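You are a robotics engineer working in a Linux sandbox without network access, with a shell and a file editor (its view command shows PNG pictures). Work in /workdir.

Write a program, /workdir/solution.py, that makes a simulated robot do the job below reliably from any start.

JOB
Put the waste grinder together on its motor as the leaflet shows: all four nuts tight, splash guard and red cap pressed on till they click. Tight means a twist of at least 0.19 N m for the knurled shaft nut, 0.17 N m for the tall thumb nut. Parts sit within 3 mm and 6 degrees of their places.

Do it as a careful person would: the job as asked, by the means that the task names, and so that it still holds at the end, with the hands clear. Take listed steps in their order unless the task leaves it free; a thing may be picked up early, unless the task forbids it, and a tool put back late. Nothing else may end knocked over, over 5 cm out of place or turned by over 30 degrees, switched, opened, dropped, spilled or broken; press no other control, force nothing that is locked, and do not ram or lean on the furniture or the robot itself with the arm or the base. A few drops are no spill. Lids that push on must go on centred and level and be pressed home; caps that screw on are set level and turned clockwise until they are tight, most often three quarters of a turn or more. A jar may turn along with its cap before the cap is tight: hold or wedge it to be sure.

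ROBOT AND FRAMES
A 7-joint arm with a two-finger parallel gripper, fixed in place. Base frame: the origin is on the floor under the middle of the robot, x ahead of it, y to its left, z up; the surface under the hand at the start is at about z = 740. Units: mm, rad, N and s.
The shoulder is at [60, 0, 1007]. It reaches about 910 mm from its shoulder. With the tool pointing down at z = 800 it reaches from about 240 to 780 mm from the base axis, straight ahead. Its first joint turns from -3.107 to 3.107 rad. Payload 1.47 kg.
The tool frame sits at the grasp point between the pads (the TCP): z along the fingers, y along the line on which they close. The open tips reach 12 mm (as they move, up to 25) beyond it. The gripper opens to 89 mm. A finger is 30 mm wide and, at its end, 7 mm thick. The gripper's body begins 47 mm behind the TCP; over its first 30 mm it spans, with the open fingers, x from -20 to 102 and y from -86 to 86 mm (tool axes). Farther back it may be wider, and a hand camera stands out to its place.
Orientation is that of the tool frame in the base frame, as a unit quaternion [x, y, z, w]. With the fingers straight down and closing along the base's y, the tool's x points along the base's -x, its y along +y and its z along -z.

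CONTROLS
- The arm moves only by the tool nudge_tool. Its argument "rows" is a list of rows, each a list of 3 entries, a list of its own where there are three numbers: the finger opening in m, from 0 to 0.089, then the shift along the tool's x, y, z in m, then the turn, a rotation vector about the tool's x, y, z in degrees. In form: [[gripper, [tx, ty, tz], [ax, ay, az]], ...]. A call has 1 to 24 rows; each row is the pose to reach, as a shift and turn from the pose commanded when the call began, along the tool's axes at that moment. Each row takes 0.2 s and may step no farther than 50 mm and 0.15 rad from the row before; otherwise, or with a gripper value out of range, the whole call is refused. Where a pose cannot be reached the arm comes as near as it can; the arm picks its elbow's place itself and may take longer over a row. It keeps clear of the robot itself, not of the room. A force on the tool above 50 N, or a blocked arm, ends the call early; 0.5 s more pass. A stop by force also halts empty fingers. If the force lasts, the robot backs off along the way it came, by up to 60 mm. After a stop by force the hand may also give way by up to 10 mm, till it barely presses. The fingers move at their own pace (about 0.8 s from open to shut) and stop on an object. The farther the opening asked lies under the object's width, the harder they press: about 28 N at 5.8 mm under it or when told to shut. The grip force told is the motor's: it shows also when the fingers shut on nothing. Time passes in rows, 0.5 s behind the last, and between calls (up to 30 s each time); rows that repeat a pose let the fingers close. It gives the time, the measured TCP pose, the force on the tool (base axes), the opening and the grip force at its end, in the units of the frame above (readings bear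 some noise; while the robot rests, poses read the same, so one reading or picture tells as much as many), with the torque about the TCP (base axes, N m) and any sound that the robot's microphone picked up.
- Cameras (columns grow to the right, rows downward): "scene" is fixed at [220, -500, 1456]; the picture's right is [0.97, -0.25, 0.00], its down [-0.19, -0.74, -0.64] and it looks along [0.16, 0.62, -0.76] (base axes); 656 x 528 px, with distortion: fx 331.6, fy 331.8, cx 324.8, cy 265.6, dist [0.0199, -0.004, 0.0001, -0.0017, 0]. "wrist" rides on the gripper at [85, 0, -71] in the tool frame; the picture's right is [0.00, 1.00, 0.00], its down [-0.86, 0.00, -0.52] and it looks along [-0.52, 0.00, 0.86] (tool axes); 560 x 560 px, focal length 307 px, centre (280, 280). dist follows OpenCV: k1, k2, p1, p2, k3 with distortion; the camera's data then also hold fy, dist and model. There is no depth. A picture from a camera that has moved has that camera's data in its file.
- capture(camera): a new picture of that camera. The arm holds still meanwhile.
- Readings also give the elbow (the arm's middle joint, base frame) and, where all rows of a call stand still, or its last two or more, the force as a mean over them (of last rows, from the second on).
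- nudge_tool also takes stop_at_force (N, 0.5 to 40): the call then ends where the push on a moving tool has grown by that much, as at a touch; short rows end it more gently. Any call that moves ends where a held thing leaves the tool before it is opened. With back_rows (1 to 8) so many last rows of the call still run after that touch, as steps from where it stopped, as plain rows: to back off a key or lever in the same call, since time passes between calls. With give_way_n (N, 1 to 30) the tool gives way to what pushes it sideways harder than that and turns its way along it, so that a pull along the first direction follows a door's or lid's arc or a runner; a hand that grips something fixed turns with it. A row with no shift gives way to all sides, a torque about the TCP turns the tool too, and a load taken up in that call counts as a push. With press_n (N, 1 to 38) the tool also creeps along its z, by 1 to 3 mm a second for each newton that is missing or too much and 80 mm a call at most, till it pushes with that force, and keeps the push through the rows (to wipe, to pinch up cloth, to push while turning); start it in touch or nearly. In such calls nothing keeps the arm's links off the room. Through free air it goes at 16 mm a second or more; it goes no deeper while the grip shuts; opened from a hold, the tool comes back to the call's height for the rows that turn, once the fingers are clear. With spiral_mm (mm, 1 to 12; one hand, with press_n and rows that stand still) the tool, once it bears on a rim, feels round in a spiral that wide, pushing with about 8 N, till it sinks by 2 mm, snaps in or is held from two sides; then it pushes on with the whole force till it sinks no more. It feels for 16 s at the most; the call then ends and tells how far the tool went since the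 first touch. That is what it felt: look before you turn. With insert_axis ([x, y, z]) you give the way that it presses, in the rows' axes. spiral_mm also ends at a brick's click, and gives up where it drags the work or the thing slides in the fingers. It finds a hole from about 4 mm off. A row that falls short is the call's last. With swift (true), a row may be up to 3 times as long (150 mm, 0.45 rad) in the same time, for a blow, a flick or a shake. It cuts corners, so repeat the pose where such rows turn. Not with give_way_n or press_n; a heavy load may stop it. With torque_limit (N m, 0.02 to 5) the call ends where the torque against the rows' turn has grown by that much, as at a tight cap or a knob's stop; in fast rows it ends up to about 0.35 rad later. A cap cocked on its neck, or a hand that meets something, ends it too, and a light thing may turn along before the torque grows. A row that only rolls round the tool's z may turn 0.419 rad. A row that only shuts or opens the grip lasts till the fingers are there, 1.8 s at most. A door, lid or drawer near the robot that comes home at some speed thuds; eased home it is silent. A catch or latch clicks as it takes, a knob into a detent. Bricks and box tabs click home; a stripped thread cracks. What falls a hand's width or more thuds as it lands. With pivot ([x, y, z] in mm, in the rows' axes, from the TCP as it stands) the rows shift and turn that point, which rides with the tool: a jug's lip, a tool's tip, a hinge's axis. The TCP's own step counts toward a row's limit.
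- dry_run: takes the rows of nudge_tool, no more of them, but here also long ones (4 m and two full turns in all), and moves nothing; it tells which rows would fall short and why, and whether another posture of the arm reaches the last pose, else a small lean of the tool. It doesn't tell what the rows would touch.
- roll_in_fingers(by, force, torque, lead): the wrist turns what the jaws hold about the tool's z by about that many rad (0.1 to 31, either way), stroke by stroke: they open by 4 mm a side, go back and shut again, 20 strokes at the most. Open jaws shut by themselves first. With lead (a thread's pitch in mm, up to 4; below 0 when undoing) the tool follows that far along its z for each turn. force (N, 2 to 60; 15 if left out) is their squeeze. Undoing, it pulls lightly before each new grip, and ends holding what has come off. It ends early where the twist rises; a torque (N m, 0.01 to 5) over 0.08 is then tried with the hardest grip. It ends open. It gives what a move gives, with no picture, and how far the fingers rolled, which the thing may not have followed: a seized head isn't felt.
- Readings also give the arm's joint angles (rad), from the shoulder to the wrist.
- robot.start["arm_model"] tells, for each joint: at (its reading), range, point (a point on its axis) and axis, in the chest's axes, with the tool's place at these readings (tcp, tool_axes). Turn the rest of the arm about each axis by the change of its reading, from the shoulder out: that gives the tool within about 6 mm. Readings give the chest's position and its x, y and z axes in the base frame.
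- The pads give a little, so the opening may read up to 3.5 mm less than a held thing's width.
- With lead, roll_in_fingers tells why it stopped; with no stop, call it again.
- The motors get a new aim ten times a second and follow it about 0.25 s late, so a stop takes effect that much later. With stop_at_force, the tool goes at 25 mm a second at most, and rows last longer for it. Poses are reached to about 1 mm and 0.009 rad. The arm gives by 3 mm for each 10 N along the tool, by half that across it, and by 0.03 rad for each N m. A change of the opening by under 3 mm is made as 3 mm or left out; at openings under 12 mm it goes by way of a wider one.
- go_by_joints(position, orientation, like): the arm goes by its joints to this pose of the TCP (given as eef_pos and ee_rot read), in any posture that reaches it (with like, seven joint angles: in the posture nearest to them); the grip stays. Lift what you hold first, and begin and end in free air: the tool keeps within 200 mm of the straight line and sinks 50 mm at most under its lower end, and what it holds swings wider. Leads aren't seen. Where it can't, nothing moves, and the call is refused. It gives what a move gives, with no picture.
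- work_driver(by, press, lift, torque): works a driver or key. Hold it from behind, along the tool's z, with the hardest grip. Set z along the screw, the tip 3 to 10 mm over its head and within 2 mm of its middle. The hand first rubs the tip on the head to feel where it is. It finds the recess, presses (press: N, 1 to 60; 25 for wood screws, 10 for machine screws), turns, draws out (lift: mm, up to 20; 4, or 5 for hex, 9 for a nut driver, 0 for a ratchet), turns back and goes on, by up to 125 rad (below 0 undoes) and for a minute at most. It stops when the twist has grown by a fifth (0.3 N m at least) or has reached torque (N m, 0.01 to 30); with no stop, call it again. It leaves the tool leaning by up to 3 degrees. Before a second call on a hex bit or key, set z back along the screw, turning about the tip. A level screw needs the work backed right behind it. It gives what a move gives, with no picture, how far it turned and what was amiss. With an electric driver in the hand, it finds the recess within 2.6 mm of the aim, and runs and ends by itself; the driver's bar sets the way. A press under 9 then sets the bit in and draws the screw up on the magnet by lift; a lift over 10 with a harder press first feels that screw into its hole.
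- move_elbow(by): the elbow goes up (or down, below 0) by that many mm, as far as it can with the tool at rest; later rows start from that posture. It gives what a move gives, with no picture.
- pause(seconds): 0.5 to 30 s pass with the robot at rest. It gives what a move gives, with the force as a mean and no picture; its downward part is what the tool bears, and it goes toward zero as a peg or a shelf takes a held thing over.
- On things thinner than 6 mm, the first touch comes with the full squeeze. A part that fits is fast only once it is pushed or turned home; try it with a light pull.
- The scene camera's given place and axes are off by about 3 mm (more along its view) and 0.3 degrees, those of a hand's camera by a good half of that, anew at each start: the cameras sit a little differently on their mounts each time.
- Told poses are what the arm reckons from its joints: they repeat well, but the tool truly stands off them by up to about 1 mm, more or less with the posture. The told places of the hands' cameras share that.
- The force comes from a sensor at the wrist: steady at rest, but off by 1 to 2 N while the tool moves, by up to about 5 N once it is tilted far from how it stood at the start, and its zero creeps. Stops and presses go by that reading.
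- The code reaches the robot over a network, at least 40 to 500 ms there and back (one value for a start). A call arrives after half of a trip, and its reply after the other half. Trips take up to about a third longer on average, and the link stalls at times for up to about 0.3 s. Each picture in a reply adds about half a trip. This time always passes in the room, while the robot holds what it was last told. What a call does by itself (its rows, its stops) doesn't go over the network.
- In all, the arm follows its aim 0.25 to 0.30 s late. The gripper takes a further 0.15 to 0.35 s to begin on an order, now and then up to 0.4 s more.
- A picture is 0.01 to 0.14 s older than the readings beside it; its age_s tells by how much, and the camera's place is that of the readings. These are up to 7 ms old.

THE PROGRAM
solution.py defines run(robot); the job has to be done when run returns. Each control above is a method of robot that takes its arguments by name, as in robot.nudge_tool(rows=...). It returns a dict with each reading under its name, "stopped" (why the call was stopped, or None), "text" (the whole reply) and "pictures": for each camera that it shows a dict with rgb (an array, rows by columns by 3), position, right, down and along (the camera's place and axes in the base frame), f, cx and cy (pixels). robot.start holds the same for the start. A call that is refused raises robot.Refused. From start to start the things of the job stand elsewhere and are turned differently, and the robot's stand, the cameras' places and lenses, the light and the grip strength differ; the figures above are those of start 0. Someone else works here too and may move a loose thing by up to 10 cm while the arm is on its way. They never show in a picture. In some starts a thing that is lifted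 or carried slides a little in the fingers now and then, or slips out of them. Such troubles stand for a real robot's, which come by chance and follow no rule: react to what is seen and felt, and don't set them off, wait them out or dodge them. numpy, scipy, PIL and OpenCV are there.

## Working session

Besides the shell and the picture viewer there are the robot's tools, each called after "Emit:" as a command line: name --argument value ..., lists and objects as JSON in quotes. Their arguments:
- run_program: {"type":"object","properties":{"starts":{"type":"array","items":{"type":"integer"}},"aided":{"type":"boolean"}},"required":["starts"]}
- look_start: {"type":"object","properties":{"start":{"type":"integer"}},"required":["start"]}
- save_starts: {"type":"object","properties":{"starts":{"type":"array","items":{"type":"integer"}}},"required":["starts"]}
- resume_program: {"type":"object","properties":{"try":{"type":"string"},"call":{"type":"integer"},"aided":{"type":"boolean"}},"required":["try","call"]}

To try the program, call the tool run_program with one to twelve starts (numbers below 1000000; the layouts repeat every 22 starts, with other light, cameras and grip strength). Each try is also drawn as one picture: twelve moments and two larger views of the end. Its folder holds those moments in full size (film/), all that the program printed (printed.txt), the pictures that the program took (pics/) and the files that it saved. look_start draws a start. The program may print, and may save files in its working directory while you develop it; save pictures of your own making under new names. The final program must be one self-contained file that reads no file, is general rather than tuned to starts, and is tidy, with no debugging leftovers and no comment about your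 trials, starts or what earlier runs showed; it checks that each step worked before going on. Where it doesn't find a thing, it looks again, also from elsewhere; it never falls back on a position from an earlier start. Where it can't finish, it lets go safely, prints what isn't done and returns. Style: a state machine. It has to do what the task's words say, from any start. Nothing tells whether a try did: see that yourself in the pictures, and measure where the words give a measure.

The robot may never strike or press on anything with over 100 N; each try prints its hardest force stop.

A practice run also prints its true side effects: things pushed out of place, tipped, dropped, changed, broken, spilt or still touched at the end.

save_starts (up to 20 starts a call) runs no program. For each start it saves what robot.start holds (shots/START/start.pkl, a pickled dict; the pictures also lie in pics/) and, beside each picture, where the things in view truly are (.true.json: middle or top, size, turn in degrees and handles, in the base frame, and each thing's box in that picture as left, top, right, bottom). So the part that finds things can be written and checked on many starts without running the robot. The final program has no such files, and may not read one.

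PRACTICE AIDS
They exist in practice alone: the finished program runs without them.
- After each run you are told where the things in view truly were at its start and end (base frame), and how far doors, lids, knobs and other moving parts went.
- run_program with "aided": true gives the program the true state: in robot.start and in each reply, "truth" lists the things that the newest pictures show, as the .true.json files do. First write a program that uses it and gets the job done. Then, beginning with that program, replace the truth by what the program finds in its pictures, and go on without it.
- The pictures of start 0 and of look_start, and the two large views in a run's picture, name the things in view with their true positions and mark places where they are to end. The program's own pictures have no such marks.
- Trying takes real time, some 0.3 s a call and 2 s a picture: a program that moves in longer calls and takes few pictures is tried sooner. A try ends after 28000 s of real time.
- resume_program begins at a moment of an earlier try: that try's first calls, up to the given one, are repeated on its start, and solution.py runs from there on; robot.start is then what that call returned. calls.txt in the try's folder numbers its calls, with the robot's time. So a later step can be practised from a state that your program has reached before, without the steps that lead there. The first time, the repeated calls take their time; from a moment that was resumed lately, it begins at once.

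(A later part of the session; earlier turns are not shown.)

View /workdir/runs/045_start176/film.png

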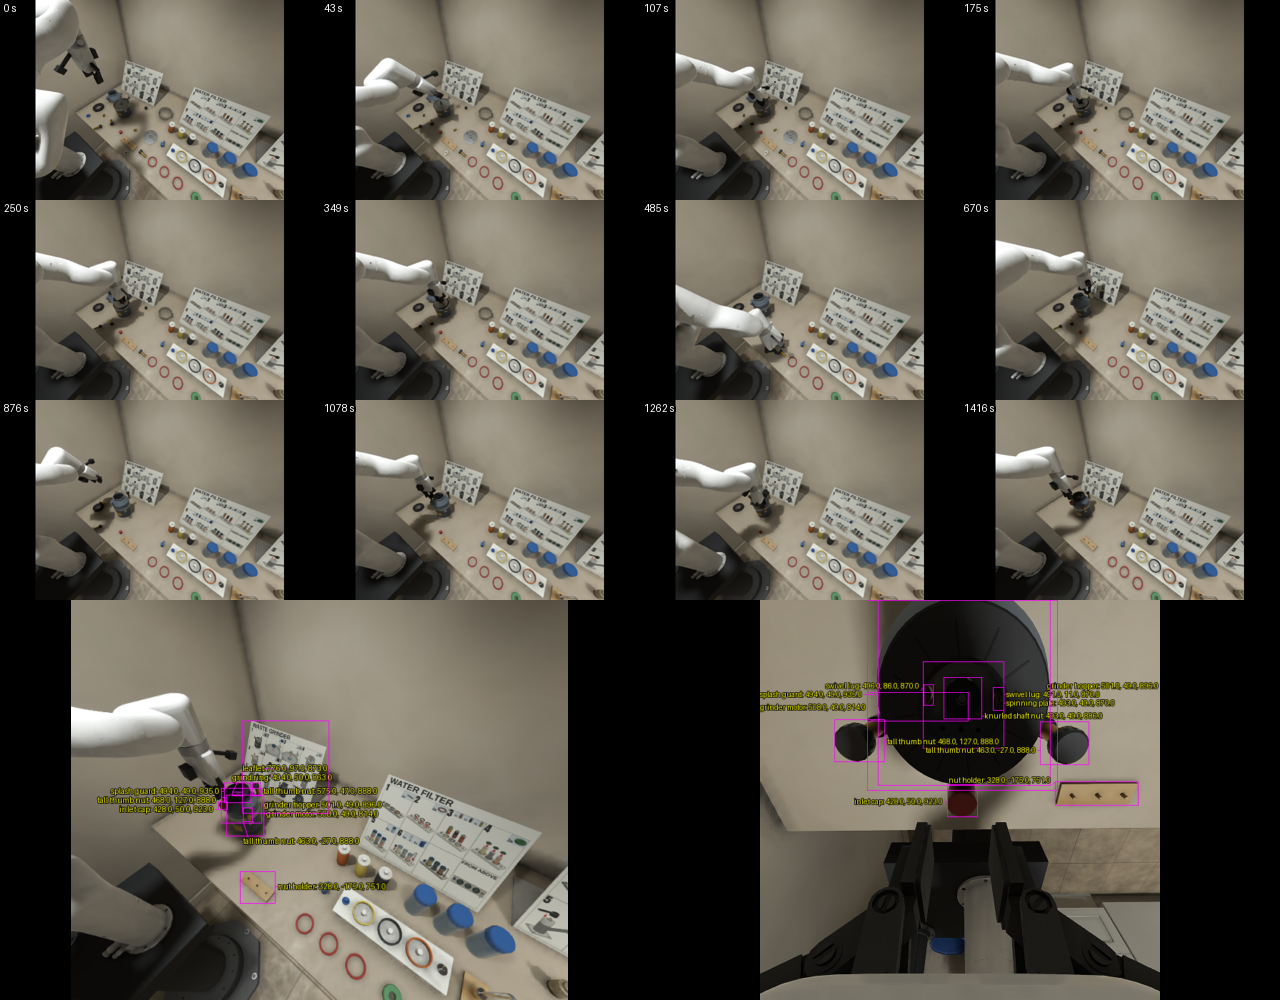

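```bash
cd /workdir && wc -l src/* && cat src/10* src/20* src/30*
```

```text
  201 src/10_geometry.py
  119 src/20_parts.py
  184 src/30_view.py
  255 src/35_find.py
  203 src/40_arm.py
  230 src/50_plan.py
  103 src/60_hand.py
  202 src/70_look.py
  465 src/80_job.py
 1962 total
"""Puts the waste grinder together on its motor, in the order of its leaflet.

Lengths are in mm and angles in rad. A pose is a 4 x 4 matrix; most helpers take stacks of them.
The bench frame sits under the motor's axis, with x toward the rear stud and z up.
"""
import math
from dataclasses import dataclass, field, replace
from functools import cached_property
from itertools import islice

import cv2
import numpy as np
from scipy.spatial.transform import Rotation

TABLE = 740.0
TURN = 2 * math.pi


class Trouble(Exception):
    """A step did not work; the state machine looks again and goes on from what it sees."""


# ---------------------------------------------------------------- poses

def unit(v):
    v = np.asarray(v, float)
    return v / np.maximum(np.linalg.norm(v, axis=-1, keepdims=True), 1e-9)


def wrap(angle):
    return (angle + math.pi) % TURN - math.pi


def shift(x=0.0, y=0.0, z=0.0):
    x, y, z = np.broadcast_arrays(x, y, z)
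    pose = np.tile(np.eye(4), x.shape + (1, 1))
    pose[..., :3, 3] = np.stack([x, y, z], -1)
    return pose


def about(axis, angle):
    angle = np.asarray(angle, float)
    i, j = (axis + 1) % 3, (axis + 2) % 3
    pose = np.tile(np.eye(4), angle.shape + (1, 1))
    pose[..., i, i] = pose[..., j, j] = np.cos(angle)
    pose[..., j, i] = np.sin(angle)
    pose[..., i, j] = -np.sin(angle)
    return pose


def rx(angle):
    return about(0, angle)


def ry(angle):
    return about(1, angle)


def rz(angle):
    return about(2, angle)


def inv(pose):
    return np.linalg.inv(pose)


def twist(step):
    """The pose for three shifts and a rotation vector."""
    pose = shift(*step[:3])
    pose[:3, :3] = Rotation.from_rotvec(step[3:]).as_matrix()
    return pose


def untwist(pose):
    return np.r_[pose[:3, 3], Rotation.from_matrix(pose[:3, :3]).as_rotvec()]


def apply(pose, points):
    """Points (n x 3) moved by a pose or by each of a stack of poses."""
    return points @ np.swapaxes(pose[..., :3, :3], -1, -2) + pose[..., None, :3, 3]


def heading_of(pose):
    return math.atan2(pose[1, 0], pose[0, 0])


def tilt_of(pose):
    return math.acos(np.clip(pose[2, 2], -1, 1))


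def apart(a, b):
    """Level distance between two poses."""
    return float(np.linalg.norm(a[:2, 3] - b[:2, 3]))


def circle(count):
    return np.arange(count) * TURN / count


def turned(tools, centre, angle):
    """The tool poses, turned clockwise about the plumb line through `centre`."""
    foot = shift(*np.moveaxis(centre, -1, 0))
    return foot @ rz(-np.asarray(angle)) @ inv(foot) @ tools


def facing(heading, lean=0.0):
    """The tool with its camera toward `heading`, and its fingers leaning that way from straight down."""
    return rz(heading) @ ry(-np.asarray(lean)) @ rx(math.pi)


# ---------------------------------------------------------------- solids

class Tube:
    """An upright cylinder or cone, with or without a bore."""

    def __init__(self, radius, low, high, bore=0.0, x=0.0, y=0.0, top=None):
        self.radius, self.low, self.high, self.bore = radius, low, high, bore
        self.top = radius if top is None else top
        self.foot = np.array([x, y, 0.0])
        self.middle = np.array([x, y, (low + high) / 2])
        self.size = math.hypot(radius, (high - low) / 2)

    def radius_at(self, z):
        return self.radius + (self.top - self.radius) * (z - self.low) / (self.high - self.low)

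    def distance(self, points):
        r = np.hypot(points[..., 0] - self.foot[0], points[..., 1] - self.foot[1])
        z = points[..., 2]
        slope = math.cos(math.atan2(self.top - self.radius, self.high - self.low))
        side = (r - self.radius_at(np.clip(z, self.low, self.high))) * slope
        if self.bore:
            side = np.maximum(side, self.bore - r)
        end = np.maximum(self.low - z, z - self.high)
        return np.hypot(np.maximum(side, 0), np.maximum(end, 0)) + np.minimum(np.maximum(side, end), 0)

    def edges(self, eye):
        """Points and tangents on the rims, and on the contour as seen from `eye`."""
        rims = [(self.radius, self.low), (self.top, self.high)]
        if self.bore:
            rims += [(self.bore, self.low), (self.bore, self.high)]
        points, tangents = [], []
        for radius, z in rims:
            a = circle(int(np.clip(radius * 3, 12, 100)))
            points.append(self.foot + np.stack([radius * np.cos(a), radius * np.sin(a), z + 0 * a], 1))
            tangents.append(np.stack([-np.sin(a), np.cos(a), 0 * a], 1))
        ray = eye - self.foot
        graze = self.radius_at(ray[2]) / max(math.hypot(ray[0], ray[1]), 1e-6)
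        count = int((self.high - self.low) / 2.5)
        if abs(graze) < 1 and count:
            along = (np.arange(count)[:, None] + 0.5) / count
            for side in (1, -1):
                a = math.atan2(ray[1], ray[0]) + side * math.acos(graze)
                out = np.array([math.cos(a), math.sin(a), 0])
                line = out * (self.top - self.radius) + [0, 0, self.high - self.low]
                points.append(self.foot + out * self.radius + [0, 0, self.low] + along * line)
                tangents.append(np.tile(unit(line), (count, 1)))
        return np.vstack(points), np.vstack(tangents)


class Bar:
    """A box between the given x, y and z limits of its own frame."""

    def __init__(self, xs, ys, zs, frame=np.eye(4)):
        self.low, self.high = np.array([xs, ys, zs], float).T
        self.frame, self.back = frame, inv(frame)
        self.middle = apply(frame, (self.low + self.high)[None] / 2)[0]
        self.size = np.linalg.norm(self.high - self.low) / 2

    def distance(self, points):
        local = points @ self.back[:3, :3].T + self.back[:3, 3]
        out = np.maximum(self.low - local, local - self.high)
        return np.linalg.norm(np.maximum(out, 0), axis=-1) + np.minimum(out.max(-1), 0)

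    def edges(self, eye):
        points, tangents = [], []
        span = self.high - self.low
        for axis in range(3):
            count = int(min(span[axis] / 2, 30))
            for corner in ((0, 0), (0, 1), (1, 0), (1, 1)):
                share = np.zeros((count, 3))
                share[:, axis] = (np.arange(count) + 1) / (count + 1)
                share[:, [(axis + 1) % 3, (axis + 2) % 3]] = corner
                points.append(self.low + share * span)
                tangents.append(np.tile(self.frame[:3, axis], (count, 1)))
        return apply(self.frame, np.vstack(points)), np.vstack(tangents)


class Dots:
    """Round marks on a level face; they show in pictures and are in nothing's way."""

    def __init__(self, radius, xs, ys, z):
        self.radius, self.spots = radius, np.array([(x, y, z) for x in xs for y in ys], float)
        self.middle, self.size = self.spots.mean(0), 0.0

    def distance(self, points):
        return np.full(points.shape[:-1], np.inf)

    def edges(self, eye):
        out = rz(circle(max(8, int(3 * self.radius))))[:, :3, 0]
        tangents = np.tile(np.cross([0, 0, 1], out), (len(self.spots), 1))
        return (self.spots[:, None] + self.radius * out).reshape(-1, 3), tangents


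# ---------------------------------------------------------------- the parts

EARS = (0.0, math.radians(110), -math.radians(110))
STUD_CIRCLE, PIN_CIRCLE, INLET_CIRCLE, PEG_PITCH = 82.0, 33.0, 66.0, 42.0
FLOOR, RIM, STUD_TOP, SHAFT_TOP = 103.0, 115.0, 136.0, 148.0
STUDS = [(STUD_CIRCLE * math.cos(a), STUD_CIRCLE * math.sin(a)) for a in EARS]

SOLIDS = {
    "motor": [Tube(62, 97, RIM, 59), Tube(59, 0, FLOOR), Tube(6, FLOOR, 135), Tube(3.6, 135, SHAFT_TOP)]
    + [Bar((61, 91), (-8.7, 8.7), (107, RIM), rz(a)) for a in EARS]
    + [Tube(3, RIM, STUD_TOP, 0, x, y) for x, y in STUDS],
    "seal": [Tube(15, 0, 9, 6.3)],
    "spacer": [Tube(11, 0, 10, 6.3)],
    "plate": [Tube(52, 0, 4), Tube(13, 4, 16.5, 6.3)]
    + [Tube(3.2, 4, 16.5, 0, x) for x in (PIN_CIRCLE, -PIN_CIRCLE)]
    + [Dots(2.2, (-16, 0, 16), ys, 4) for ys in ((28, 40), (-28, -40))],
    "lug": [Tube(8, 0, 11, 4), Bar((6, 16.6), (-5.3, 5.3), (0, 11))],
    "shaft nut": [Tube(12.8, 0, 16, 4.2)],
    "ring": [Tube(57, 0, 40, 54.2)],
    "hopper": [Tube(62, 0, 34), Tube(62, 34, 66, 36, top=39.5), Tube(39.5, 66, 81.5, 36),
               Tube(11, 50, 54.5, 0, -INLET_CIRCLE), Tube(7.6, 54.5, 70.3, 0, -INLET_CIRCLE)]
    + [Bar((61, 75), (-7.8, 7.8), (0, 5), rz(a)) for a in EARS]
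    + [Tube(9.7, 0, 5, 3.8, x, y) for x, y in STUDS],
    "thumb nut": [Tube(7, 0, 40, 3.6), Tube(12.5, 40, 53.6)],
    "guard": [Tube(45, 0, 11.7, 40), Tube(45, 11.7, 14.7, 22)],
    "cap": [Tube(11, 0, 18.6), Dots(8, [0], [0], 0)],
    "holder": [Bar((-62, 62), (-20, 20), (0, 8.5))]
    + [Tube(2.7, 8.5, 22, 0, x) for x in (-PEG_PITCH, 0, PEG_PITCH)],
    "leaflet": [Bar((0, 2), (-210, 210), (0, 310), ry(math.radians(31.5)))],
    "easel": [Bar((35, 195), (-210, 210), (0, 50)), Bar((90, 195), (-210, 210), (0, 140))],
    # The wall and the next job's things, in the bench frame.
    "room": [Bar((-900, 900), (347, 700), (-700, 900)),
             Bar((0, 200), (-900, -428), (0, 310), shift(180) @ ry(math.radians(31.5))),
             Bar((57, 105), (-900, -392), (0, 112)), Bar((-244, -12), (-900, -395), (0, 34)),
             Bar((-244, 57), (-900, -460), (0, 45))],
}
STOCK = {"hopper": 1, "plate": 1, "ring": 1, "guard": 1, "holder": 1, "thumb nut": 3,
         "seal": 1, "cap": 1, "shaft nut": 1, "spacer": 1, "lug": 2}
ROUND = ("seal", "spacer", "shaft nut", "ring", "thumb nut", "guard", "cap")
PEGS = shift(np.array([-PEG_PITCH, 0, PEG_PITCH]), 0, 8.5)
LYING = shift(-27, 0, 6.9) @ ry(math.radians(82))


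def tipped(kind, tilt):
    """The pose in which the kind touches the ground, tipped by an angle about its middle."""
    pose = ry(tilt) @ shift(*-Thing(kind, np.eye(4)).bounds[0])
    return shift(z=-Thing(kind, pose).skin[:, 2].min()) @ pose


@dataclass(eq=False)
class Thing:
    """A part at a pose; `score` and `seen` tell how well and on how many edge points it matched a picture.

    It is `doubtful` as long as it isn't known which way up it has landed.
    """
    kind: str
    pose: np.ndarray
    score: float = 1.0
    seen: int = 0
    doubtful: bool = False

    @property
    def solids(self):
        return SOLIDS[self.kind]

    @property
    def bounds(self):
        """The middle and the radius of a ball round it."""
        middle = np.mean([solid.middle for solid in self.solids if solid.size], 0)
        size = max(np.linalg.norm(solid.middle - middle) + solid.size for solid in self.solids)
        return apply(self.pose, middle[None])[0], size

    @property
    def skin(self):
        """Points on its rims and corners."""
        return apply(self.pose, np.vstack([solid.edges(solid.middle)[0][::4] for solid in self.solids]))

    @property
    def lying(self):
        return 0.8 < tilt_of(self.pose) < 2.4

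    @property
    def inverted(self):
        return tilt_of(self.pose) >= 2.4

    @property
    def reclining(self):
        """Whether it is a thumb nut on its side, as they come."""
        return self.lying and self.kind == "thumb nut"

    @property
    def leaning(self):
        return self.reclining and abs(tilt_of(self.pose) - tilt_of(LYING)) > 0.1

    @property
    def overturned(self):
        return self.inverted or self.lying and not self.reclining

    @property
    def heading(self):
        return math.atan2(self.pose[1, 2], self.pose[0, 2]) if self.lying else heading_of(self.pose)

    def distance(self, points):
        local = apply(inv(self.pose), points)
        return np.min([solid.distance(local) for solid in self.solids], 0)

    def upended(self):
        return replace(self, pose=self.pose @ shift(z=self.solids[0].high) @ rx(math.pi))

    def grounded(self):
        return replace(self, pose=shift(z=TABLE - self.skin[:, 2].min()) @ self.pose)

    def settled(self):
        """The thing at rest on the table, after it has tipped back to the last quarter turn."""
        tilt = (tilt_of(self.pose) + 0.05) // (TURN / 4) * TURN / 4
        foot = shift(*self.bounds[0][:2], TABLE) @ rz(self.heading + math.pi * self.inverted)
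        return replace(self, pose=foot @ tipped(self.kind, tilt))


# ---------------------------------------------------------------- pictures

CAMERA = np.array([[0, -0.856, -0.517, 85.0], [1, 0, 0, 0], [0, -0.517, 0.856, -70.3], [0, 0, 0, 1]])
RAY_STEPS = np.r_[0.6, 1.3, 2:20:1.5, 20:170:4.0]


def knuckle_angle(opening):
    """How far the links that carry the fingers are swung out."""
    return math.asin((opening / 2 - 9) / 55)


def tip_reach(opening):
    """How far the fingertips stand beyond the TCP; they swing out as the fingers close."""
    return 55 * math.cos(knuckle_angle(opening)) - 29.7


def in_sight(points, solids, eye):
    """Which points the solids don't hide from `eye`."""
    rays = points[:, None] + unit(eye - points)[:, None] * RAY_STEPS[:, None]
    return np.all([solid.distance(rays).min(1) > -0.001 for solid in solids], 0)


def outline(solids, eye):
    """Points and tangents of the edges that show from `eye`."""
    points, tangents = map(np.vstack, zip(*(solid.edges(eye) for solid in solids)))
    shown = in_sight(points, solids, eye)
    return points[shown], tangents[shown]


class View:
    """A picture of the wrist camera, with the camera's pose."""

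    def __init__(self, picture, opening):
        self.rgb = picture["rgb"]
        self.focus, self.centre = picture["f"], np.array([picture["cx"], picture["cy"]])
        self.told = shift(*picture["position"])
        axes = np.array([picture["right"], picture["down"], picture["along"]])
        self.told[:3, :3] = Rotation.from_matrix(axes.T).as_matrix()
        self.smooth = cv2.GaussianBlur(self.rgb.astype(np.float32), (0, 0), 0.7)
        self.free = self.beside_fingers(opening)
        self.correct(np.eye(4))

    def correct(self, mount):
        """Sets how the camera truly sits, against where it is said to sit."""
        self.pose = self.told @ mount
        self.back, self.eye = inv(self.pose), self.pose[:3, 3]

    @cached_property
    def field(self):
        return cv2.GaussianBlur(edge_field(self.smooth, self.free), (0, 0), 1.0)

    @cached_property
    def yellowness(self):
        return np.log((self.smooth[..., :2].mean(2) + 6) / (self.smooth[..., 2] + 6))

    def beside_fingers(self, opening):
        free = np.ones(self.rgb.shape[:2], np.uint8)
        free[505:] = 0
        blocks = [(15, 0, 6.5, 18, 0), (15, 0, 13, 45, 16), (18, 2, 20, 62, 40), (18, 0, 55, 85, 58)]
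        for side in (1, -1):
            for half, inner, outer, far, near in blocks:
                corners = np.array([[x, side * (opening / 2 + y), tip_reach(opening) - z]
                                    for x in (half, -half) for y in (inner, outer) for z in (far, near)])
                local = apply(inv(CAMERA), corners)
                pixels = self.centre + self.focus * local[:, :2] / local[:, 2:]
                cv2.fillConvexPoly(free, cv2.convexHull(pixels.astype(np.int32)), 0)
        return cv2.erode(free, np.ones((13, 13), np.uint8), borderValue=0)

    def beside(self, things, level):
        """The pixels in which neither the fingers nor the things hide what lies at a level over the table."""
        free = self.free.copy()
        for thing in things:
            for solid in thing.solids:
                points = apply(thing.pose, solid.edges(solid.middle)[0])
                if points[:, 2].max() > TABLE + min(level - 2, 12) and apply(self.back, points)[:, 2].min() > 10:
                    cv2.fillConvexPoly(free, cv2.convexHull(self.project(points).astype(np.int32)), 0)
        return free

    def project(self, points):
        local = points @ self.back[:3, :3].T + self.back[:3, 3]
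        return self.centre + self.focus * local[..., :2] / np.maximum(local[..., 2:], 1e-3)

    @staticmethod
    def sample(image, pixels):
        pixels = np.clip(pixels, -9, 9999).astype(np.float32)
        grid = pixels.reshape(len(pixels), -1, 2)
        values = cv2.remap(image, grid[..., 0], grid[..., 1], cv2.INTER_LINEAR)
        return values.reshape(pixels.shape[:-1] + image.shape[2:])

    def colour(self, points):
        """The logarithm of the middling colour at the points, or None if few of them show."""
        pixels = self.project(points)
        pixels = pixels[self.sample(self.free, pixels) > 0]
        return np.log(np.median(self.sample(self.smooth, pixels), 0) + 3) if len(pixels) > 4 else None

    def match(self, points, tangents, window):
        """The nearest clear edge across each model edge: its pixel, its normal and its weight."""
        pixels = self.project(points)
        along = unit(self.project(points + 0.1 * tangents) - pixels)
        normals = along[:, ::-1] * [-1, 1]
        steps = np.arange(-window - 1.5, window + 1.6, 0.5)
        probes = pixels[:, None] + normals[:, None] * steps[:, None]
        shade = sum(self.sample(self.smooth, probes + along[:, None] * k) for k in (-1.5, 0, 1.5)) / 3
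        slope = np.linalg.norm(shade[:, 2:] - shade[:, :-2], axis=2) / (shade[:, 1:-1].mean(2) + 25)
        left, middle, right, steps = slope[:, :-2], slope[:, 1:-1], slope[:, 2:], steps[2:-2]
        merit = np.sqrt(middle) * (middle >= left) * (middle > right) * np.exp(-0.5 * (steps / (0.6 * window)) ** 2)
        best = np.arange(len(points)), merit.argmax(1)
        left, middle, right = left[best], middle[best], right[best]
        offset = steps[best[1]] + np.clip(0.25 * (left - right) / np.minimum(left - 2 * middle + right, -1e-6), -1, 1)
        weights = np.clip((middle - 0.02) / 0.08, 0, 1) * (merit[best] > 0)
        return pixels + normals * offset[:, None], normals, weights

    def edges_of(self, thing, others=()):
        """The thing's edges that this picture can show, in its own frame."""
        if not self.sample(self.free, self.project(thing.skin)).any():
            return np.zeros((2, 0, 3))
        points, tangents = outline(thing.solids, apply(inv(thing.pose), self.eye[None])[0])
        placed = apply(thing.pose, points)
        shown = self.sample(self.free, self.project(placed)) > 0
        middle, size = thing.bounds
        for other in others:
            centre, radius = other.bounds
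            if np.linalg.norm(np.cross(centre - middle, unit(self.eye - middle))) > radius + size or not shown.any():
                continue
            back = inv(other.pose)
            shown[shown] = in_sight(apply(back, placed[shown]), other.solids, apply(back, self.eye[None])[0])
        return points[shown], tangents[shown]


# ---------------------------------------------------------------- fitting models to pictures

LEVEL = np.eye(4)
ON_TABLE = (30, 30, 0.03, 1e-4, 1e-4, 0.5)
MOUNT_SLACK = (1.5, 1.5, 1.5, 0.004, 0.004, 0.004)


def fit(thing, views, slack=ON_TABLE, window=8.0, others=(), axes=LEVEL, mount=None):
    """The thing, moved till its edges lie on those in the views, with the share of them that match.

    `slack` tells how far it may shift along and turn about `axes`. With `mount`, the camera's seat is
    fitted as well, in place.
    """
    if thing.kind in ROUND and not thing.lying and axes is LEVEL:
        slack = (*slack[:5], 1e-4)
    frame = axes.copy()
    frame[:3, 3] = thing.bounds[0]
    prior = np.r_[slack, MOUNT_SLACK if mount is not None else [1e-6] * 6] ** -2.0 * 0.3
    moved, seat = replace(thing, score=0.0, seen=0), np.zeros(6) if mount is None else untwist(mount)
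    total, edges = np.r_[np.zeros(6), seat], []
    for k, width in enumerate(np.r_[np.geomspace(window, 1.5, 6), 1.5]):
        for view in views if mount is not None else ():
            view.correct(mount)
        if k in (0, 3):
            edges = [(view, *view.edges_of(moved, others)) for view in views]
            edges = [each for each in edges if len(each[1]) > 5]
        if not edges:
            return moved
        slopes, misses, weights = map(np.concatenate, zip(*(misfit(*each, moved.pose, frame, width) for each in edges)))
        step = np.zeros(12)
        for _ in range(4):
            trust = weights / (1 + ((misses + slopes @ step) / (0.3 * width)) ** 2)
            step = -np.linalg.solve(slopes.T @ (slopes * trust[:, None]) + np.diag(prior),
                                    slopes.T @ (trust * misses) + prior * total)
        total += step
        moved.pose = frame @ twist(total[:6]) @ inv(frame) @ thing.pose
        if mount is not None:
            mount[:] = twist(total[6:])
    moved.score = float(np.mean(weights * np.exp(-0.5 * (misses / 0.8) ** 2)))
    moved.seen = len(weights)
    return moved


def misfit(view, points, tangents, pose, frame, window):
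    """How each edge point's miss changes with the thing's and the camera's pose; the misses; their weights."""
    points = apply(pose, points)
    found, normals, weights = view.match(points, tangents @ pose[:3, :3].T, window)
    local = apply(view.back, points)
    depth = np.maximum(local[:, 2:], 1.0)
    pull = np.c_[normals, -(normals * local[:, :2]).sum(1, keepdims=True) / depth] * view.focus / depth
    turned = pull @ view.pose[:3, :3].T @ frame[:3, :3]
    slopes = np.c_[turned, np.cross(apply(inv(frame), points), turned), -pull, -np.cross(local, pull)]
    return slopes, ((view.project(points) - found) * normals).sum(1), weights
```

```bash
cd /workdir && cat src/35* src/40*
```

```text
# ---------------------------------------------------------------- finding things

ABOVE = np.array([0, 0, 1e4])
FOUND, GONE = 0.43, 0.24


def hoop(radius, z):
    return np.c_[radius * np.cos(circle(12)), radius * np.sin(circle(12)), np.full(12, z)]


@dataclass
class Look:
    """What marks a kind at a `rest`: its edges within `depth` of `level`, tried in `yaws`, then all of them in `spins`.

    Each of its `paints` pairs points on it with limits for their lightness, redness and yellowness against the table.
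    A match counts from `score` on.
    """
    kind: str
    level: float
    paints: list
    yaws: tuple = (0.0,)
    spins: tuple = (0.0,)
    rest: np.ndarray = field(default_factory=lambda: np.eye(4))
    depth: float = 0.5
    score: float = FOUND


def on_its_side(kind, paint):
    tube = SOLIDS[kind][0]
    return Look(kind, tube.radius, [(hoop(tube.radius - 4, tube.high / 2), paint)], circle(24)[:12],
                rest=tipped(kind, TURN / 4), depth=16, score=0.5)


STEEL = (-9, 9), (-0.3, 0.03), (-0.35, 0.03)
SLATE = (-9, 0.2), (-0.3, -0.04), (-0.4, -0.05)
BLACK = (-9, -0.25), (-0.25, 0.15), (-0.35, 0.12)
WHITE = (0.03, 9), (-0.25, 0.05), (-0.3, 0.05)
BRASS = (-9, 9), (-0.2, 0.4), (0.15, 9)
WOOD = (-1, 0.5), (0.02, 0.3), (0.04, 0.4)
BLUE = (-9, 9), (-9, -0.25), (-9, -0.28)
RED = (-9, 9), (0.27, 9), (-0.3, 0.25)
NUT_PAINTS = [(np.linspace([0, 0, 4], [0, 0, 28], 12), BRASS), (hoop(5, 47), BLACK)]
LOOKS = {look.kind: look for look in [
    Look("motor", RIM, [], spins=circle(240)),
    Look("hopper", 81.5, [(hoop(52, 48), SLATE)], spins=circle(180)),
    Look("plate", 4, [(hoop(22, 4), STEEL)], spins=circle(90)[:45]),
    Look("ring", 40, [], score=0.31),
    Look("guard", 14.7, [(hoop(34, 14.7), BLACK)]),
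    Look("holder", 8.5, [(hoop(14, 8.5) * [4, 1, 1], WOOD)], circle(90)[:45]),
    Look("thumb nut", 11, NUT_PAINTS, circle(32), rest=LYING, depth=16, score=0.5),
    Look("seal", 9, [(hoop(10.5, 9), BLUE)]),
    Look("cap", 18.6, [(hoop(6, 18.6), RED)]),
    Look("shaft nut", 16, [(hoop(8.5, 16), BLACK)]),
    Look("spacer", 10, [(hoop(8.6, 10), WHITE)]),
    Look("lug", 11, [(np.vstack([hoop(6, 11), np.linspace([7, 0, 11], [14, 0, 11], 6)]), BRASS)], circle(20)),
]}
ROLLERS = {"seal": BLUE, "cap": RED, "shaft nut": BLACK, "spacer": WHITE}
# The radii of a ring in the mouth or chamfer that only the underside has, and of one on the flat round it.
MOUTHS = {"cap": (6.0, 9.5), "shaft nut": (5.2, 6.8), "lug": (5.2, 6.8)}
UNDECIDED = 0.115
FALLEN = [
    Look("thumb nut", 53.6, [(np.linspace([0, 0, 2], [0, 0, 14], 12), BRASS), (hoop(8, 53.6), BLACK)], score=0.5),
    Look("thumb nut", 13.6, [(hoop(3, 8), BRASS), (hoop(10, 44), BLACK)], rest=tipped("thumb nut", math.pi), score=0.5),
    *[on_its_side(kind, paint) for kind, paint in ROLLERS.items()],
]


def edge_field(image, valid):
    """Each pixel's edge as the cosine and sine of twice its direction, scaled by its clearness."""
    gx, gy = cv2.Sobel(image, -1, 1, 0) / 8, cv2.Sobel(image, -1, 0, 1) / 8
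    field = np.dstack([(gy * gy - gx * gx).sum(2), -2 * (gx * gy).sum(2)])
    size = np.linalg.norm(field, axis=2) + 1e-6
    clear = np.clip((np.sqrt(size) / (image.mean(2) + 25) - 0.015) / 0.06, 0, 1) * valid
    return field * (clear / size)[..., None].astype(np.float32)


def doubled(directions):
    x, y = np.moveaxis(unit(directions), -1, 0)
    return np.stack([x * x - y * y, 2 * x * y], -1)


def stencil(look, yaw, grain):
    """A kernel that answers the look's edges in a plan view."""
    pose = rz(yaw) @ look.rest
    solids = [solid for solid in SOLIDS[look.kind] if len(look.spins) == 1 or not solid.middle[:2].any()]
    points, tangents = outline(solids, apply(inv(pose), ABOVE[None])[0])
    points, tangents = apply(pose, points), tangents @ pose[:3, :3].T
    keep = (np.abs(points[:, 2] - look.level) < look.depth) & (np.abs(tangents[:, 2]) < 0.8)
    cells = np.round(points[keep, :2] / grain).astype(int)
    half = np.abs(cells).max()
    kernel = np.zeros((2 * half + 1, 2 * half + 1, 2), np.float32)
    np.add.at(kernel, (cells[:, 1] + half, cells[:, 0] + half), doubled(tangents[keep, :2]) / keep.sum())
    return kernel


def seeds(views, look, middle, reach, others=()):
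    """Poses within `reach` of `middle` at which the look's stencil answers most in the merged views, best first."""
    grain = max((views[0].eye[2] - TABLE - look.level) / views[0].focus, 0.9) * (1.4 if look.kind == "holder" else 1)
    steps = np.arange(-reach - 70, reach + 70, grain)
    plane = np.stack(np.broadcast_arrays(*np.meshgrid(middle[0] + steps, middle[1] + steps), TABLE + look.level), -1)
    fields, counts = 0, 0
    for view in views:
        pixels = view.project(plane)
        valid = view.sample(view.beside(others, look.level), pixels) > 0
        fields, counts = fields + edge_field(view.sample(view.smooth, pixels), valid), counts + valid
    merged = (fields / (counts + 0.3)[..., None]).astype(np.float32)
    best, yaws = np.zeros((2, len(steps), len(steps)), np.float32)
    for yaw in look.yaws:
        kernel = stencil(look, yaw, grain)
        answer = sum(cv2.filter2D(merged[..., k], -1, kernel[..., k]) for k in (0, 1))
        best, yaws = np.maximum(best, answer), np.where(answer > best, yaw, yaws)
    best *= np.abs(plane[..., :2] - middle[:2]).max(-1) < reach
    rows, columns = np.nonzero((best > 0.15) & (best >= cv2.dilate(best, np.ones((11, 11)))))
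    for _, i, j in sorted(zip(best[rows, columns], rows, columns), reverse=True)[:300]:
        yield shift(*plane[i, j, :2], TABLE) @ rz(yaws[i, j]) @ look.rest


def likeliest(views, kind, poses, eye=ABOVE):
    """Of many poses, the one at which the kind's edges, as they show from `eye`, lie best on those in the views."""
    points, tangents = outline(SOLIDS[kind], eye)
    answers = np.zeros(len(poses))
    for first in range(0, len(poses), 500):
        some = slice(first, first + 500)
        starts, ends = apply(poses[some], points), apply(poses[some], points + 0.1 * tangents)
        for view in views:
            pixels = view.project(starts)
            answers[some] += (view.sample(view.field, pixels) * doubled(view.project(ends) - pixels)).sum((1, 2))
    return poses[answers.argmax()]


def painted(thing, views, paints):
    """Whether the thing has these colours in a good share of the views that show it."""
    middle, size = thing.bounds
    around = hoop(size + 8, TABLE) + middle * [1, 1, 0]
    for points, limits in paints:
        pairs = [(view.colour(apply(thing.pose, points)), view.colour(around)) for view in views]
        ratios = [own - table for own, table in pairs if own is not None and table is not None]
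        low, high = np.transpose(limits)
        votes = [np.all((low < tint) & (tint < high)) for tint in (np.r_[r.mean(), -np.diff(r)] for r in ratios)]
        if not votes or np.mean(votes) < 0.3:
            return False
    return True


def fit_lying(thing, views, others=()):
    """A thumb nut that lies flat, with one end on another thing, or tipped onto its head."""
    def merit(nut):
        gap = min([other.distance(nut.skin).min() for other in others], default=np.inf)
        possible = nut is fits[0] or nut.leaning and (gap < 3 or tilt_of(nut.pose) > 1.75)
        return nut.score + possible + 0.06 * (nut is fits[0]) - 0.2 * (gap < -3)

    middle = (thing.pose @ shift(z=27))[:2, 3]
    axes, fits = rz(thing.heading), []
    for tilt in np.radians([82, 70, 96, 110]):
        guess = Thing(thing.kind, shift(*middle) @ axes @ ry(tilt) @ shift(z=-27)).grounded()
        fits.append(fit(guess, views, (20, 20, 1, 1e-4, 0.1, 0.3) if fits else ON_TABLE, 5, others, axes))
    return max(fits, key=merit)


def respin(thing, views, others):
    """The thing, fitted at the turn about its axis that suits the views best."""
    pose = likeliest(views, thing.kind, thing.pose @ rz(np.radians(np.arange(-90, 90, 2))))
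    return fit(Thing(thing.kind, pose), views, window=3, others=others)


def on_brass(pose, views, reach, swing):
    """A lug's pose, shifted within `reach` and turned within `swing` till it covers the most brass in the views."""
    tail = np.array([(x, y, 0) for x in (9.5, 12.5, 15.6) for y in (-4.3, 4.3)])
    points = np.vstack([face + [0, 0, z] for face in (hoop(7, 0), tail) for z in (1, 10)])
    steps = np.linspace(-1, 1, 13)
    x, y, turn = (each.ravel() for each in np.meshgrid(reach * steps, reach * steps, swing * np.linspace(-1, 1, 25)))
    poses = pose @ shift(x, y) @ rz(turn)
    placed = apply(poses, points)
    brass = sum(view.sample(view.yellowness, view.project(placed)).sum(1) for view in views)
    return poses[brass.argmax()]


def refit(thing, views, others=(), window=5):
    """The thing, fitted anew on what it rests on."""
    if thing.reclining:
        return fit_lying(thing, views, others)
    fits = [fit(Thing(thing.kind, thing.pose), views, window=window, others=others)]
    if thing.kind == "lug" and not thing.lying:
        rough = on_brass(thing.pose, views, 12, math.pi)
        for pose in (rough, rough @ shift(9) @ rz(math.pi)):
            fits.append(fit(Thing(thing.kind, on_brass(pose, views, 3, 0.4)), views, window=4, others=others))
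    if thing.kind in ("motor", "plate", "hopper"):
        fits.append(respin(fits[0], views, others))
    return max(fits, key=lambda each: each.score)


def fit_around(thing, views, others, reach):
    """The thing, fitted from where it was and from places round that."""
    poses = [thing.pose, *shift(*hoop(reach, 0)[::2].T) @ thing.pose]
    return max((refit(Thing(thing.kind, pose), views, others, 8) for pose in poses), key=lambda each: each.score)


def fit_rest(thing, views, others):
    """A part that has dropped or tipped, the way that it has come to rest."""
    fits = [fit_around(thing, views, others, 6)]
    if thing.kind in ROLLERS:
        foot = shift(*thing.bounds[0][:2], TABLE)
        sides = foot @ rz(thing.heading + circle(16)[np.r_[-3:5]]) @ tipped(thing.kind, TURN / 4)
        fits += [refit(Thing(thing.kind, pose), views, others, 8) for pose in (foot, *sides)]
    seen = max(fits, key=lambda each: each.score)
    if seen.kind not in MOUTHS or seen.kind == "lug" and seen.lying:
        return seen
    return max(seen, seen.upended(), key=lambda end: mouth_shade(end, views))


def mouth_shade(thing, views):
    """How much darker the underside is in its mouth than round it; undecided if no view shows that face."""
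    shades = []
    for view in views:
        pixels = view.project(apply(thing.pose, np.vstack([hoop(radius, 0) for radius in MOUTHS[thing.kind]])))
        if unit(apply(inv(thing.pose), view.eye[None])[0])[2] < -0.3 and view.sample(view.free, pixels).all():
            inner, outer = np.log(view.sample(view.smooth, pixels).mean(1) + 3).reshape(2, -1)
            shades.append(np.mean(outer - inner))
    return np.mean(shades or [UNDECIDED])


def candidates(views, look, middle, reach, count, others=(), allowed=lambda thing: True):
    """The things that match at the look's best seeds that have its colours."""
    def likely(thing):
        return allowed(thing) and painted(thing, views, look.paints)

    guesses, found = (Thing(look.kind, pose) for pose in seeds(views, look, middle, reach, others)), []
    for thing in islice(filter(likely, guesses), count):
        if len(look.spins) > 1:
            pose = fit(thing, views, (9, 9, 0.03, 1e-4, 1e-4, 1e-4), 3, others).pose
            thing.pose = likeliest(views, look.kind, pose @ rz(look.spins))
        found.append(refit(thing, views, others, 3))
    return [thing for thing in found if thing.score > look.score]


def find_leaflet(views, bench):
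    x, y, yaw = (each.ravel() for each in np.meshgrid(
        np.arange(160, 270, 4.0), np.arange(-170, 130, 4.0), np.radians(np.arange(-7, 7.1, 1))))
    pose = likeliest(views, "leaflet", bench @ shift(x, y) @ rz(yaw), np.array([-1e4, 0, 1e4]))
    return fit(Thing("leaflet", pose), views, window=4)


def gauge_motor(views, rough):
    """The motor and the camera's seat on the hand, from views all round it."""
    rims = [pose for view in views for pose in islice(seeds([view], LOOKS["motor"], rough[:3, 3], 25), 1)]
    centred = shift(*np.mean([pose - rough for pose in rims or [rough]], 0)[:3, 3]) @ rough
    fits = []
    for turn in EARS:
        motor, mount = Thing("motor", centred @ rz(turn)), np.eye(4)
        for window in (12, 6, 3):
            motor = fit(motor, views, window=window, mount=mount)
        fits.append((motor, mount))
    return max(fits, key=lambda each: each[0].score)


# ---------------------------------------------------------------- the arm's shape and reach

SHOULDER = np.array([60.0, 0.0, 1007.0])
UPPER_ARM, FOREARM, HAND = (52.5, 0.0, 293.0), (-77.5, 0.0, 342.5), (-76.0, 0.0, 246.8)
JOINT_LIMITS = np.array([[-3.0, -1.95, -3.0, 0.0, -2.9, -1.6, -3.15], [3.0, 2.0, 3.0, 3.1, 2.9, 3.05, 3.15]])
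JOINT_STRIDES = np.array([0.05, 0.055, 0.1, 0.07, 0.1, 0.1, 0.13])
STRETCH, FAR = 645.0, 40.0
COLUMN, MAST = Tube(100, 0, 1090, 0, SHOULDER[0]), Tube(50, 0, 1600, 0, -107, 167)


def outward(point):
    return math.atan2(point[1] - SHOULDER[1], point[0] - SHOULDER[0])


def chain(joints):
    """Elbow, wrist and tool poses for joint angles."""
    q = np.moveaxis(joints, -1, 0)
    elbow = shift(*SHOULDER) @ rz(q[0]) @ ry(q[1]) @ rz(q[2]) @ shift(*UPPER_ARM)
    wrist = elbow @ ry(q[3]) @ shift(*FOREARM)
    return elbow, wrist, wrist @ rz(q[4]) @ ry(q[5]) @ shift(*HAND) @ rz(q[6] + math.pi)


def posture(tools):
    """Elbow-up joint angles for tool poses, the wrist's place from the shoulder, and whether they work."""
    upper, fore = np.linalg.norm(UPPER_ARM), np.linalg.norm(FOREARM)
    upper_skew, fore_skew = math.atan2(UPPER_ARM[0], UPPER_ARM[2]), math.atan2(FOREARM[0], FOREARM[2])
    target, axis = tools[..., :3, 3] - SHOULDER, tools[..., :3, 2]
    inward = -target * [1, 1, 0]
    side = unit(inward - axis * (inward * axis).sum(-1, keepdims=True))
    for _ in range(14):
        wrist = target - HAND[2] * axis - HAND[0] * side
        q1 = np.arctan2(wrist[..., 1], wrist[..., 0])
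        bend = np.arccos(np.clip(((wrist ** 2).sum(-1) - upper ** 2 - fore ** 2) / (2 * upper * fore), -1, 1))
        q2 = (np.arctan2(np.hypot(wrist[..., 0], wrist[..., 1]), wrist[..., 2]) - upper_skew
              - np.arctan2(fore * np.sin(bend), upper + fore * np.cos(bend)))
        q4 = bend + upper_skew - fore_skew
        forearm = rz(q1) @ ry(q2 + q4)
        rest = np.swapaxes(forearm[..., :3, :3], -1, -2) @ tools[..., :3, :3]
        q5 = np.arctan2(rest[..., 1, 2], rest[..., 0, 2])
        q6 = np.arccos(np.clip(rest[..., 2, 2], -1, 1))
        side = unit(side + (forearm @ rz(q5) @ ry(q6))[..., :3, 0])
    q7 = np.arctan2(-rest[..., 2, 1], rest[..., 2, 0])
    joints = np.stack([q1, q2, 0 * q1, q4, q5, q6, q7], -1)
    good = np.all((joints > JOINT_LIMITS[0]) & (joints < JOINT_LIMITS[1]), -1) & (q6 > 0.3) & (np.abs(q5) < 1.9)
    good &= np.linalg.norm(wrist, axis=-1) < STRETCH + 0.5
    good &= np.linalg.norm(chain(joints)[2][..., :3, 3] - tools[..., :3, 3], axis=-1) < 2
    return joints, wrist, good


def drawn_in(tools):
    """The poses, shifted toward the shoulder as far as they are out of reach."""
    tools = np.array(tools)
    for _ in range(2):
        wrist = posture(tools)[1]
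        spare = np.hypot(wrist[..., 0], wrist[..., 1]) - np.sqrt(np.maximum(STRETCH ** 2 - wrist[..., 2] ** 2, 0))
        tools[..., :3, 3] -= unit(wrist * [1, 1, 0]) * np.maximum(spare, 0)[..., None]
    return tools


def raised(tools, heights, slant=False):
    """Poses within reach at heights over tool poses.

    With `slant` they first back off along the fingers, and then swing that way round the shoulder.
    """
    back = np.minimum(1.5 * np.asarray(heights), 22) * slant
    tools = shift(z=heights + back * tools[..., 2, 2]) @ tools @ shift(z=-back)
    side = np.sign(np.cross(tools[..., :3, 3] - SHOULDER, tools[..., :3, 2])[..., 2])
    return drawn_in(turned(tools, SHOULDER, slant * side * np.clip(np.subtract(heights, 12), 0, 40) / 700))


def hand_balls(opening):
    """Balls (x, y, z, radius) that stand for the fingers, the gripper and its camera, in the tool frame."""
    tip, balls = tip_reach(opening), []
    for side in (1, -1):
        for back in (0, 4, 9, 16, 25, 35, 46):
            faces = opening / 2 + np.array([0, 7 + 0.43 * back])
            balls += [(x, side * y, tip - back, 0) for x in (-15, -7.5, 0, 7.5, 15) for y in faces]
        for length, skew in ((53, -0.3), (53, -0.05), (49, 0.2), (48, 0.45), (32, 0.45)):
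            angle = knuckle_angle(opening) + skew
            y, z = 35 + length * math.sin(angle), length * math.cos(angle) - 91
            balls += [(x, side * y, z, 11) for x in (-9, 0, 9)]
        balls += [(x, side * 33, z, 24) for x, z in ((0, -68), (-6, -90), (6, -90), (-14, -118), (14, -118))]
        balls += [(-44, side * 12, z, 20) for z in (-108, -130)] + [(-56, side * y, -100, 10) for y in (8, 22)]
    balls += [(0, 0, -68, 24), (0, 0, -95, 32), (91, 0, -81, 25), (66, 0, -96, 14), (44, 0, -108, 14)]
    balls += [(0, 0, z, 47) for z in (-150, -180, -210, -245)]
    return np.array(balls, float)


def lowest(tools, balls):
    return (apply(tools, balls[:, :3])[..., 2] - balls[:, 3]).min(-1)


def clearances(tools, joints, balls, obstacles):
    """For each pose, the room that the hand and the forearm leave to the table, the robot and each obstacle."""
    elbow, wrist, _ = chain(joints)
    ends = [elbow[..., :3, 3], wrist[..., :3, 3], tools[..., :3, 3] - HAND[2] * tools[..., :3, 2]]
    links = np.stack([a + (b - a) * t for a, b in zip(ends, ends[1:]) for t in (0, 0.25, 0.5, 0.75)], -2)
    hand = apply(tools, balls[:, :3])
    points = np.concatenate([links, hand], -2)
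    radii = np.broadcast_to(np.r_[[72.0] * 4, [58.0] * 4, balls[:, 3]], points.shape[:-1])
    rooms = [(points[..., 2] - TABLE - radii).min(-1), (COLUMN.distance(hand) - balls[:, 3]).min(-1),
             (MAST.distance(points) - radii)[..., 3:].min(-1)]
    for thing in obstacles:
        middle, size = thing.bounds
        near = ((points - middle) ** 2).sum(-1) < (radii + size + FAR) ** 2
        gaps = np.full(near.shape, FAR)
        gaps[near] = thing.distance(points[near]) - radii[near]
        rooms.append(gaps.min(-1))
    return np.stack(rooms, -1)


# ---------------------------------------------------------------- the arm's controls

def line(start, end, stride=45.0, swing=0.14):
    """Evenly spaced poses on the straight way from `start` (left out) to `end`."""
    step = untwist(inv(start) @ end)
    count = max(1, math.ceil(np.linalg.norm(step[:3]) / stride), math.ceil(np.linalg.norm(step[3:]) / swing))
    return [start @ twist(step * k / count) for k in range(1, count + 1)]


class Arm:
    """Turns absolute poses into the robot's relative rows; keeps the readings and the commanded pose."""

    def __init__(self, robot):
        self.robot = robot
        self.jaw = 89.0
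        self.mount = np.eye(4)
        self.clicks = 0
        self.read(robot.start)
        self.aim = self.pose

    def read(self, reply):
        self.pose = shift(*reply["eef_pos"])
        self.pose[:3, :3] = Rotation.from_quat(reply["ee_rot"]).as_matrix()
        self.force, self.moment = np.array(reply["contact_force"]), np.array(reply["moment"])
        self.opening, self.joints = reply["opening"], np.array(reply["joint angles"])
        self.squeeze, self.stopped = reply["grasp_force"], reply["stopped"]
        heard = str(reply.get("heard"))
        self.clicks += ("snap" in heard or "click" in heard) - ("pop" in heard)

    def follow(self, poses, jaw=None, **options):
        """Goes through the poses, a row each; returns why it stopped early, or None."""
        self.jaw = self.jaw if jaw is None else float(np.clip(jaw, 0, 89))
        for first in range(0, len(poses), 20):
            batch = poses[first:first + 20]
            steps = [untwist(inv(self.aim) @ pose) for pose in batch]
            rows = [[self.jaw / 1000, (s[:3] / 1000).tolist(), np.degrees(s[3:]).tolist()] for s in steps]
            self.read(self.robot.nudge_tool(rows=rows, **options))
            self.aim = self.pose if self.stopped or "press_n" in options else batch[-1]
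            if self.stopped:
                break
        return self.stopped

    def move(self, pose, stride=45.0, **options):
        return self.follow(line(self.aim, pose, stride), **options)

    def rise(self, height, **options):
        return self.move(shift(z=height) @ self.aim, **options)

    def set_jaw(self, opening):
        self.follow([self.aim], jaw=opening)

    def trace(self, marks, **options):
        """Goes in straight lines from mark to mark."""
        return self.follow([pose for a, b in zip([self.aim, *marks], marks) for pose in line(a, b)], **options)

    def swing(self, pose, gently=False):
        """Goes by the joints to a pose in the elbow-up posture; by rows if `gently`, or if the robot finds no way."""
        joints, turn = posture(pose)[0], Rotation.from_matrix(pose[:3, :3])
        if gently:
            self.glide(pose, joints)
        if not gently or not self.stopped and np.abs(self.joints - joints).max() > 0.3:
            try:
                self.read(self.robot.go_by_joints(
                    position=pose[:3, 3].tolist(), orientation=turn.as_quat().tolist(), like=joints.tolist()))
            except self.robot.Refused:
                self.glide(pose, joints)
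        self.aim = self.pose if self.stopped else pose
        if self.stopped:
            raise Trouble(f"stopped on the way: {self.stopped}")

    def glide(self, pose, joints):
        """Goes slowly to a pose, on the way that the joints would take."""
        start = posture(self.aim)[0]
        start[6] = self.joints[6] + wrap(start[6] - self.joints[6])
        count = 1 + int(np.linalg.norm((joints - start) / JOINT_STRIDES))
        marks = [*chain(np.linspace(start, joints, count + 1)[1:])[2][:-1], pose]
        for first in range(0, count, 16):
            if self.trace(marks[first:first + 16]) or self.raise_elbow():
                break

    def raise_elbow(self):
        """Rows let the elbow wander off to a side, where the forearm could meet things."""
        if abs(self.joints[2] * math.sin(self.joints[1])) > 0.15:
            self.read(self.robot.move_elbow(by=300))
        return self.stopped

    def picture(self):
        view = View(self.robot.capture(camera="wrist")["pictures"]["wrist"], self.opening)
        view.correct(self.mount)
        return view
```

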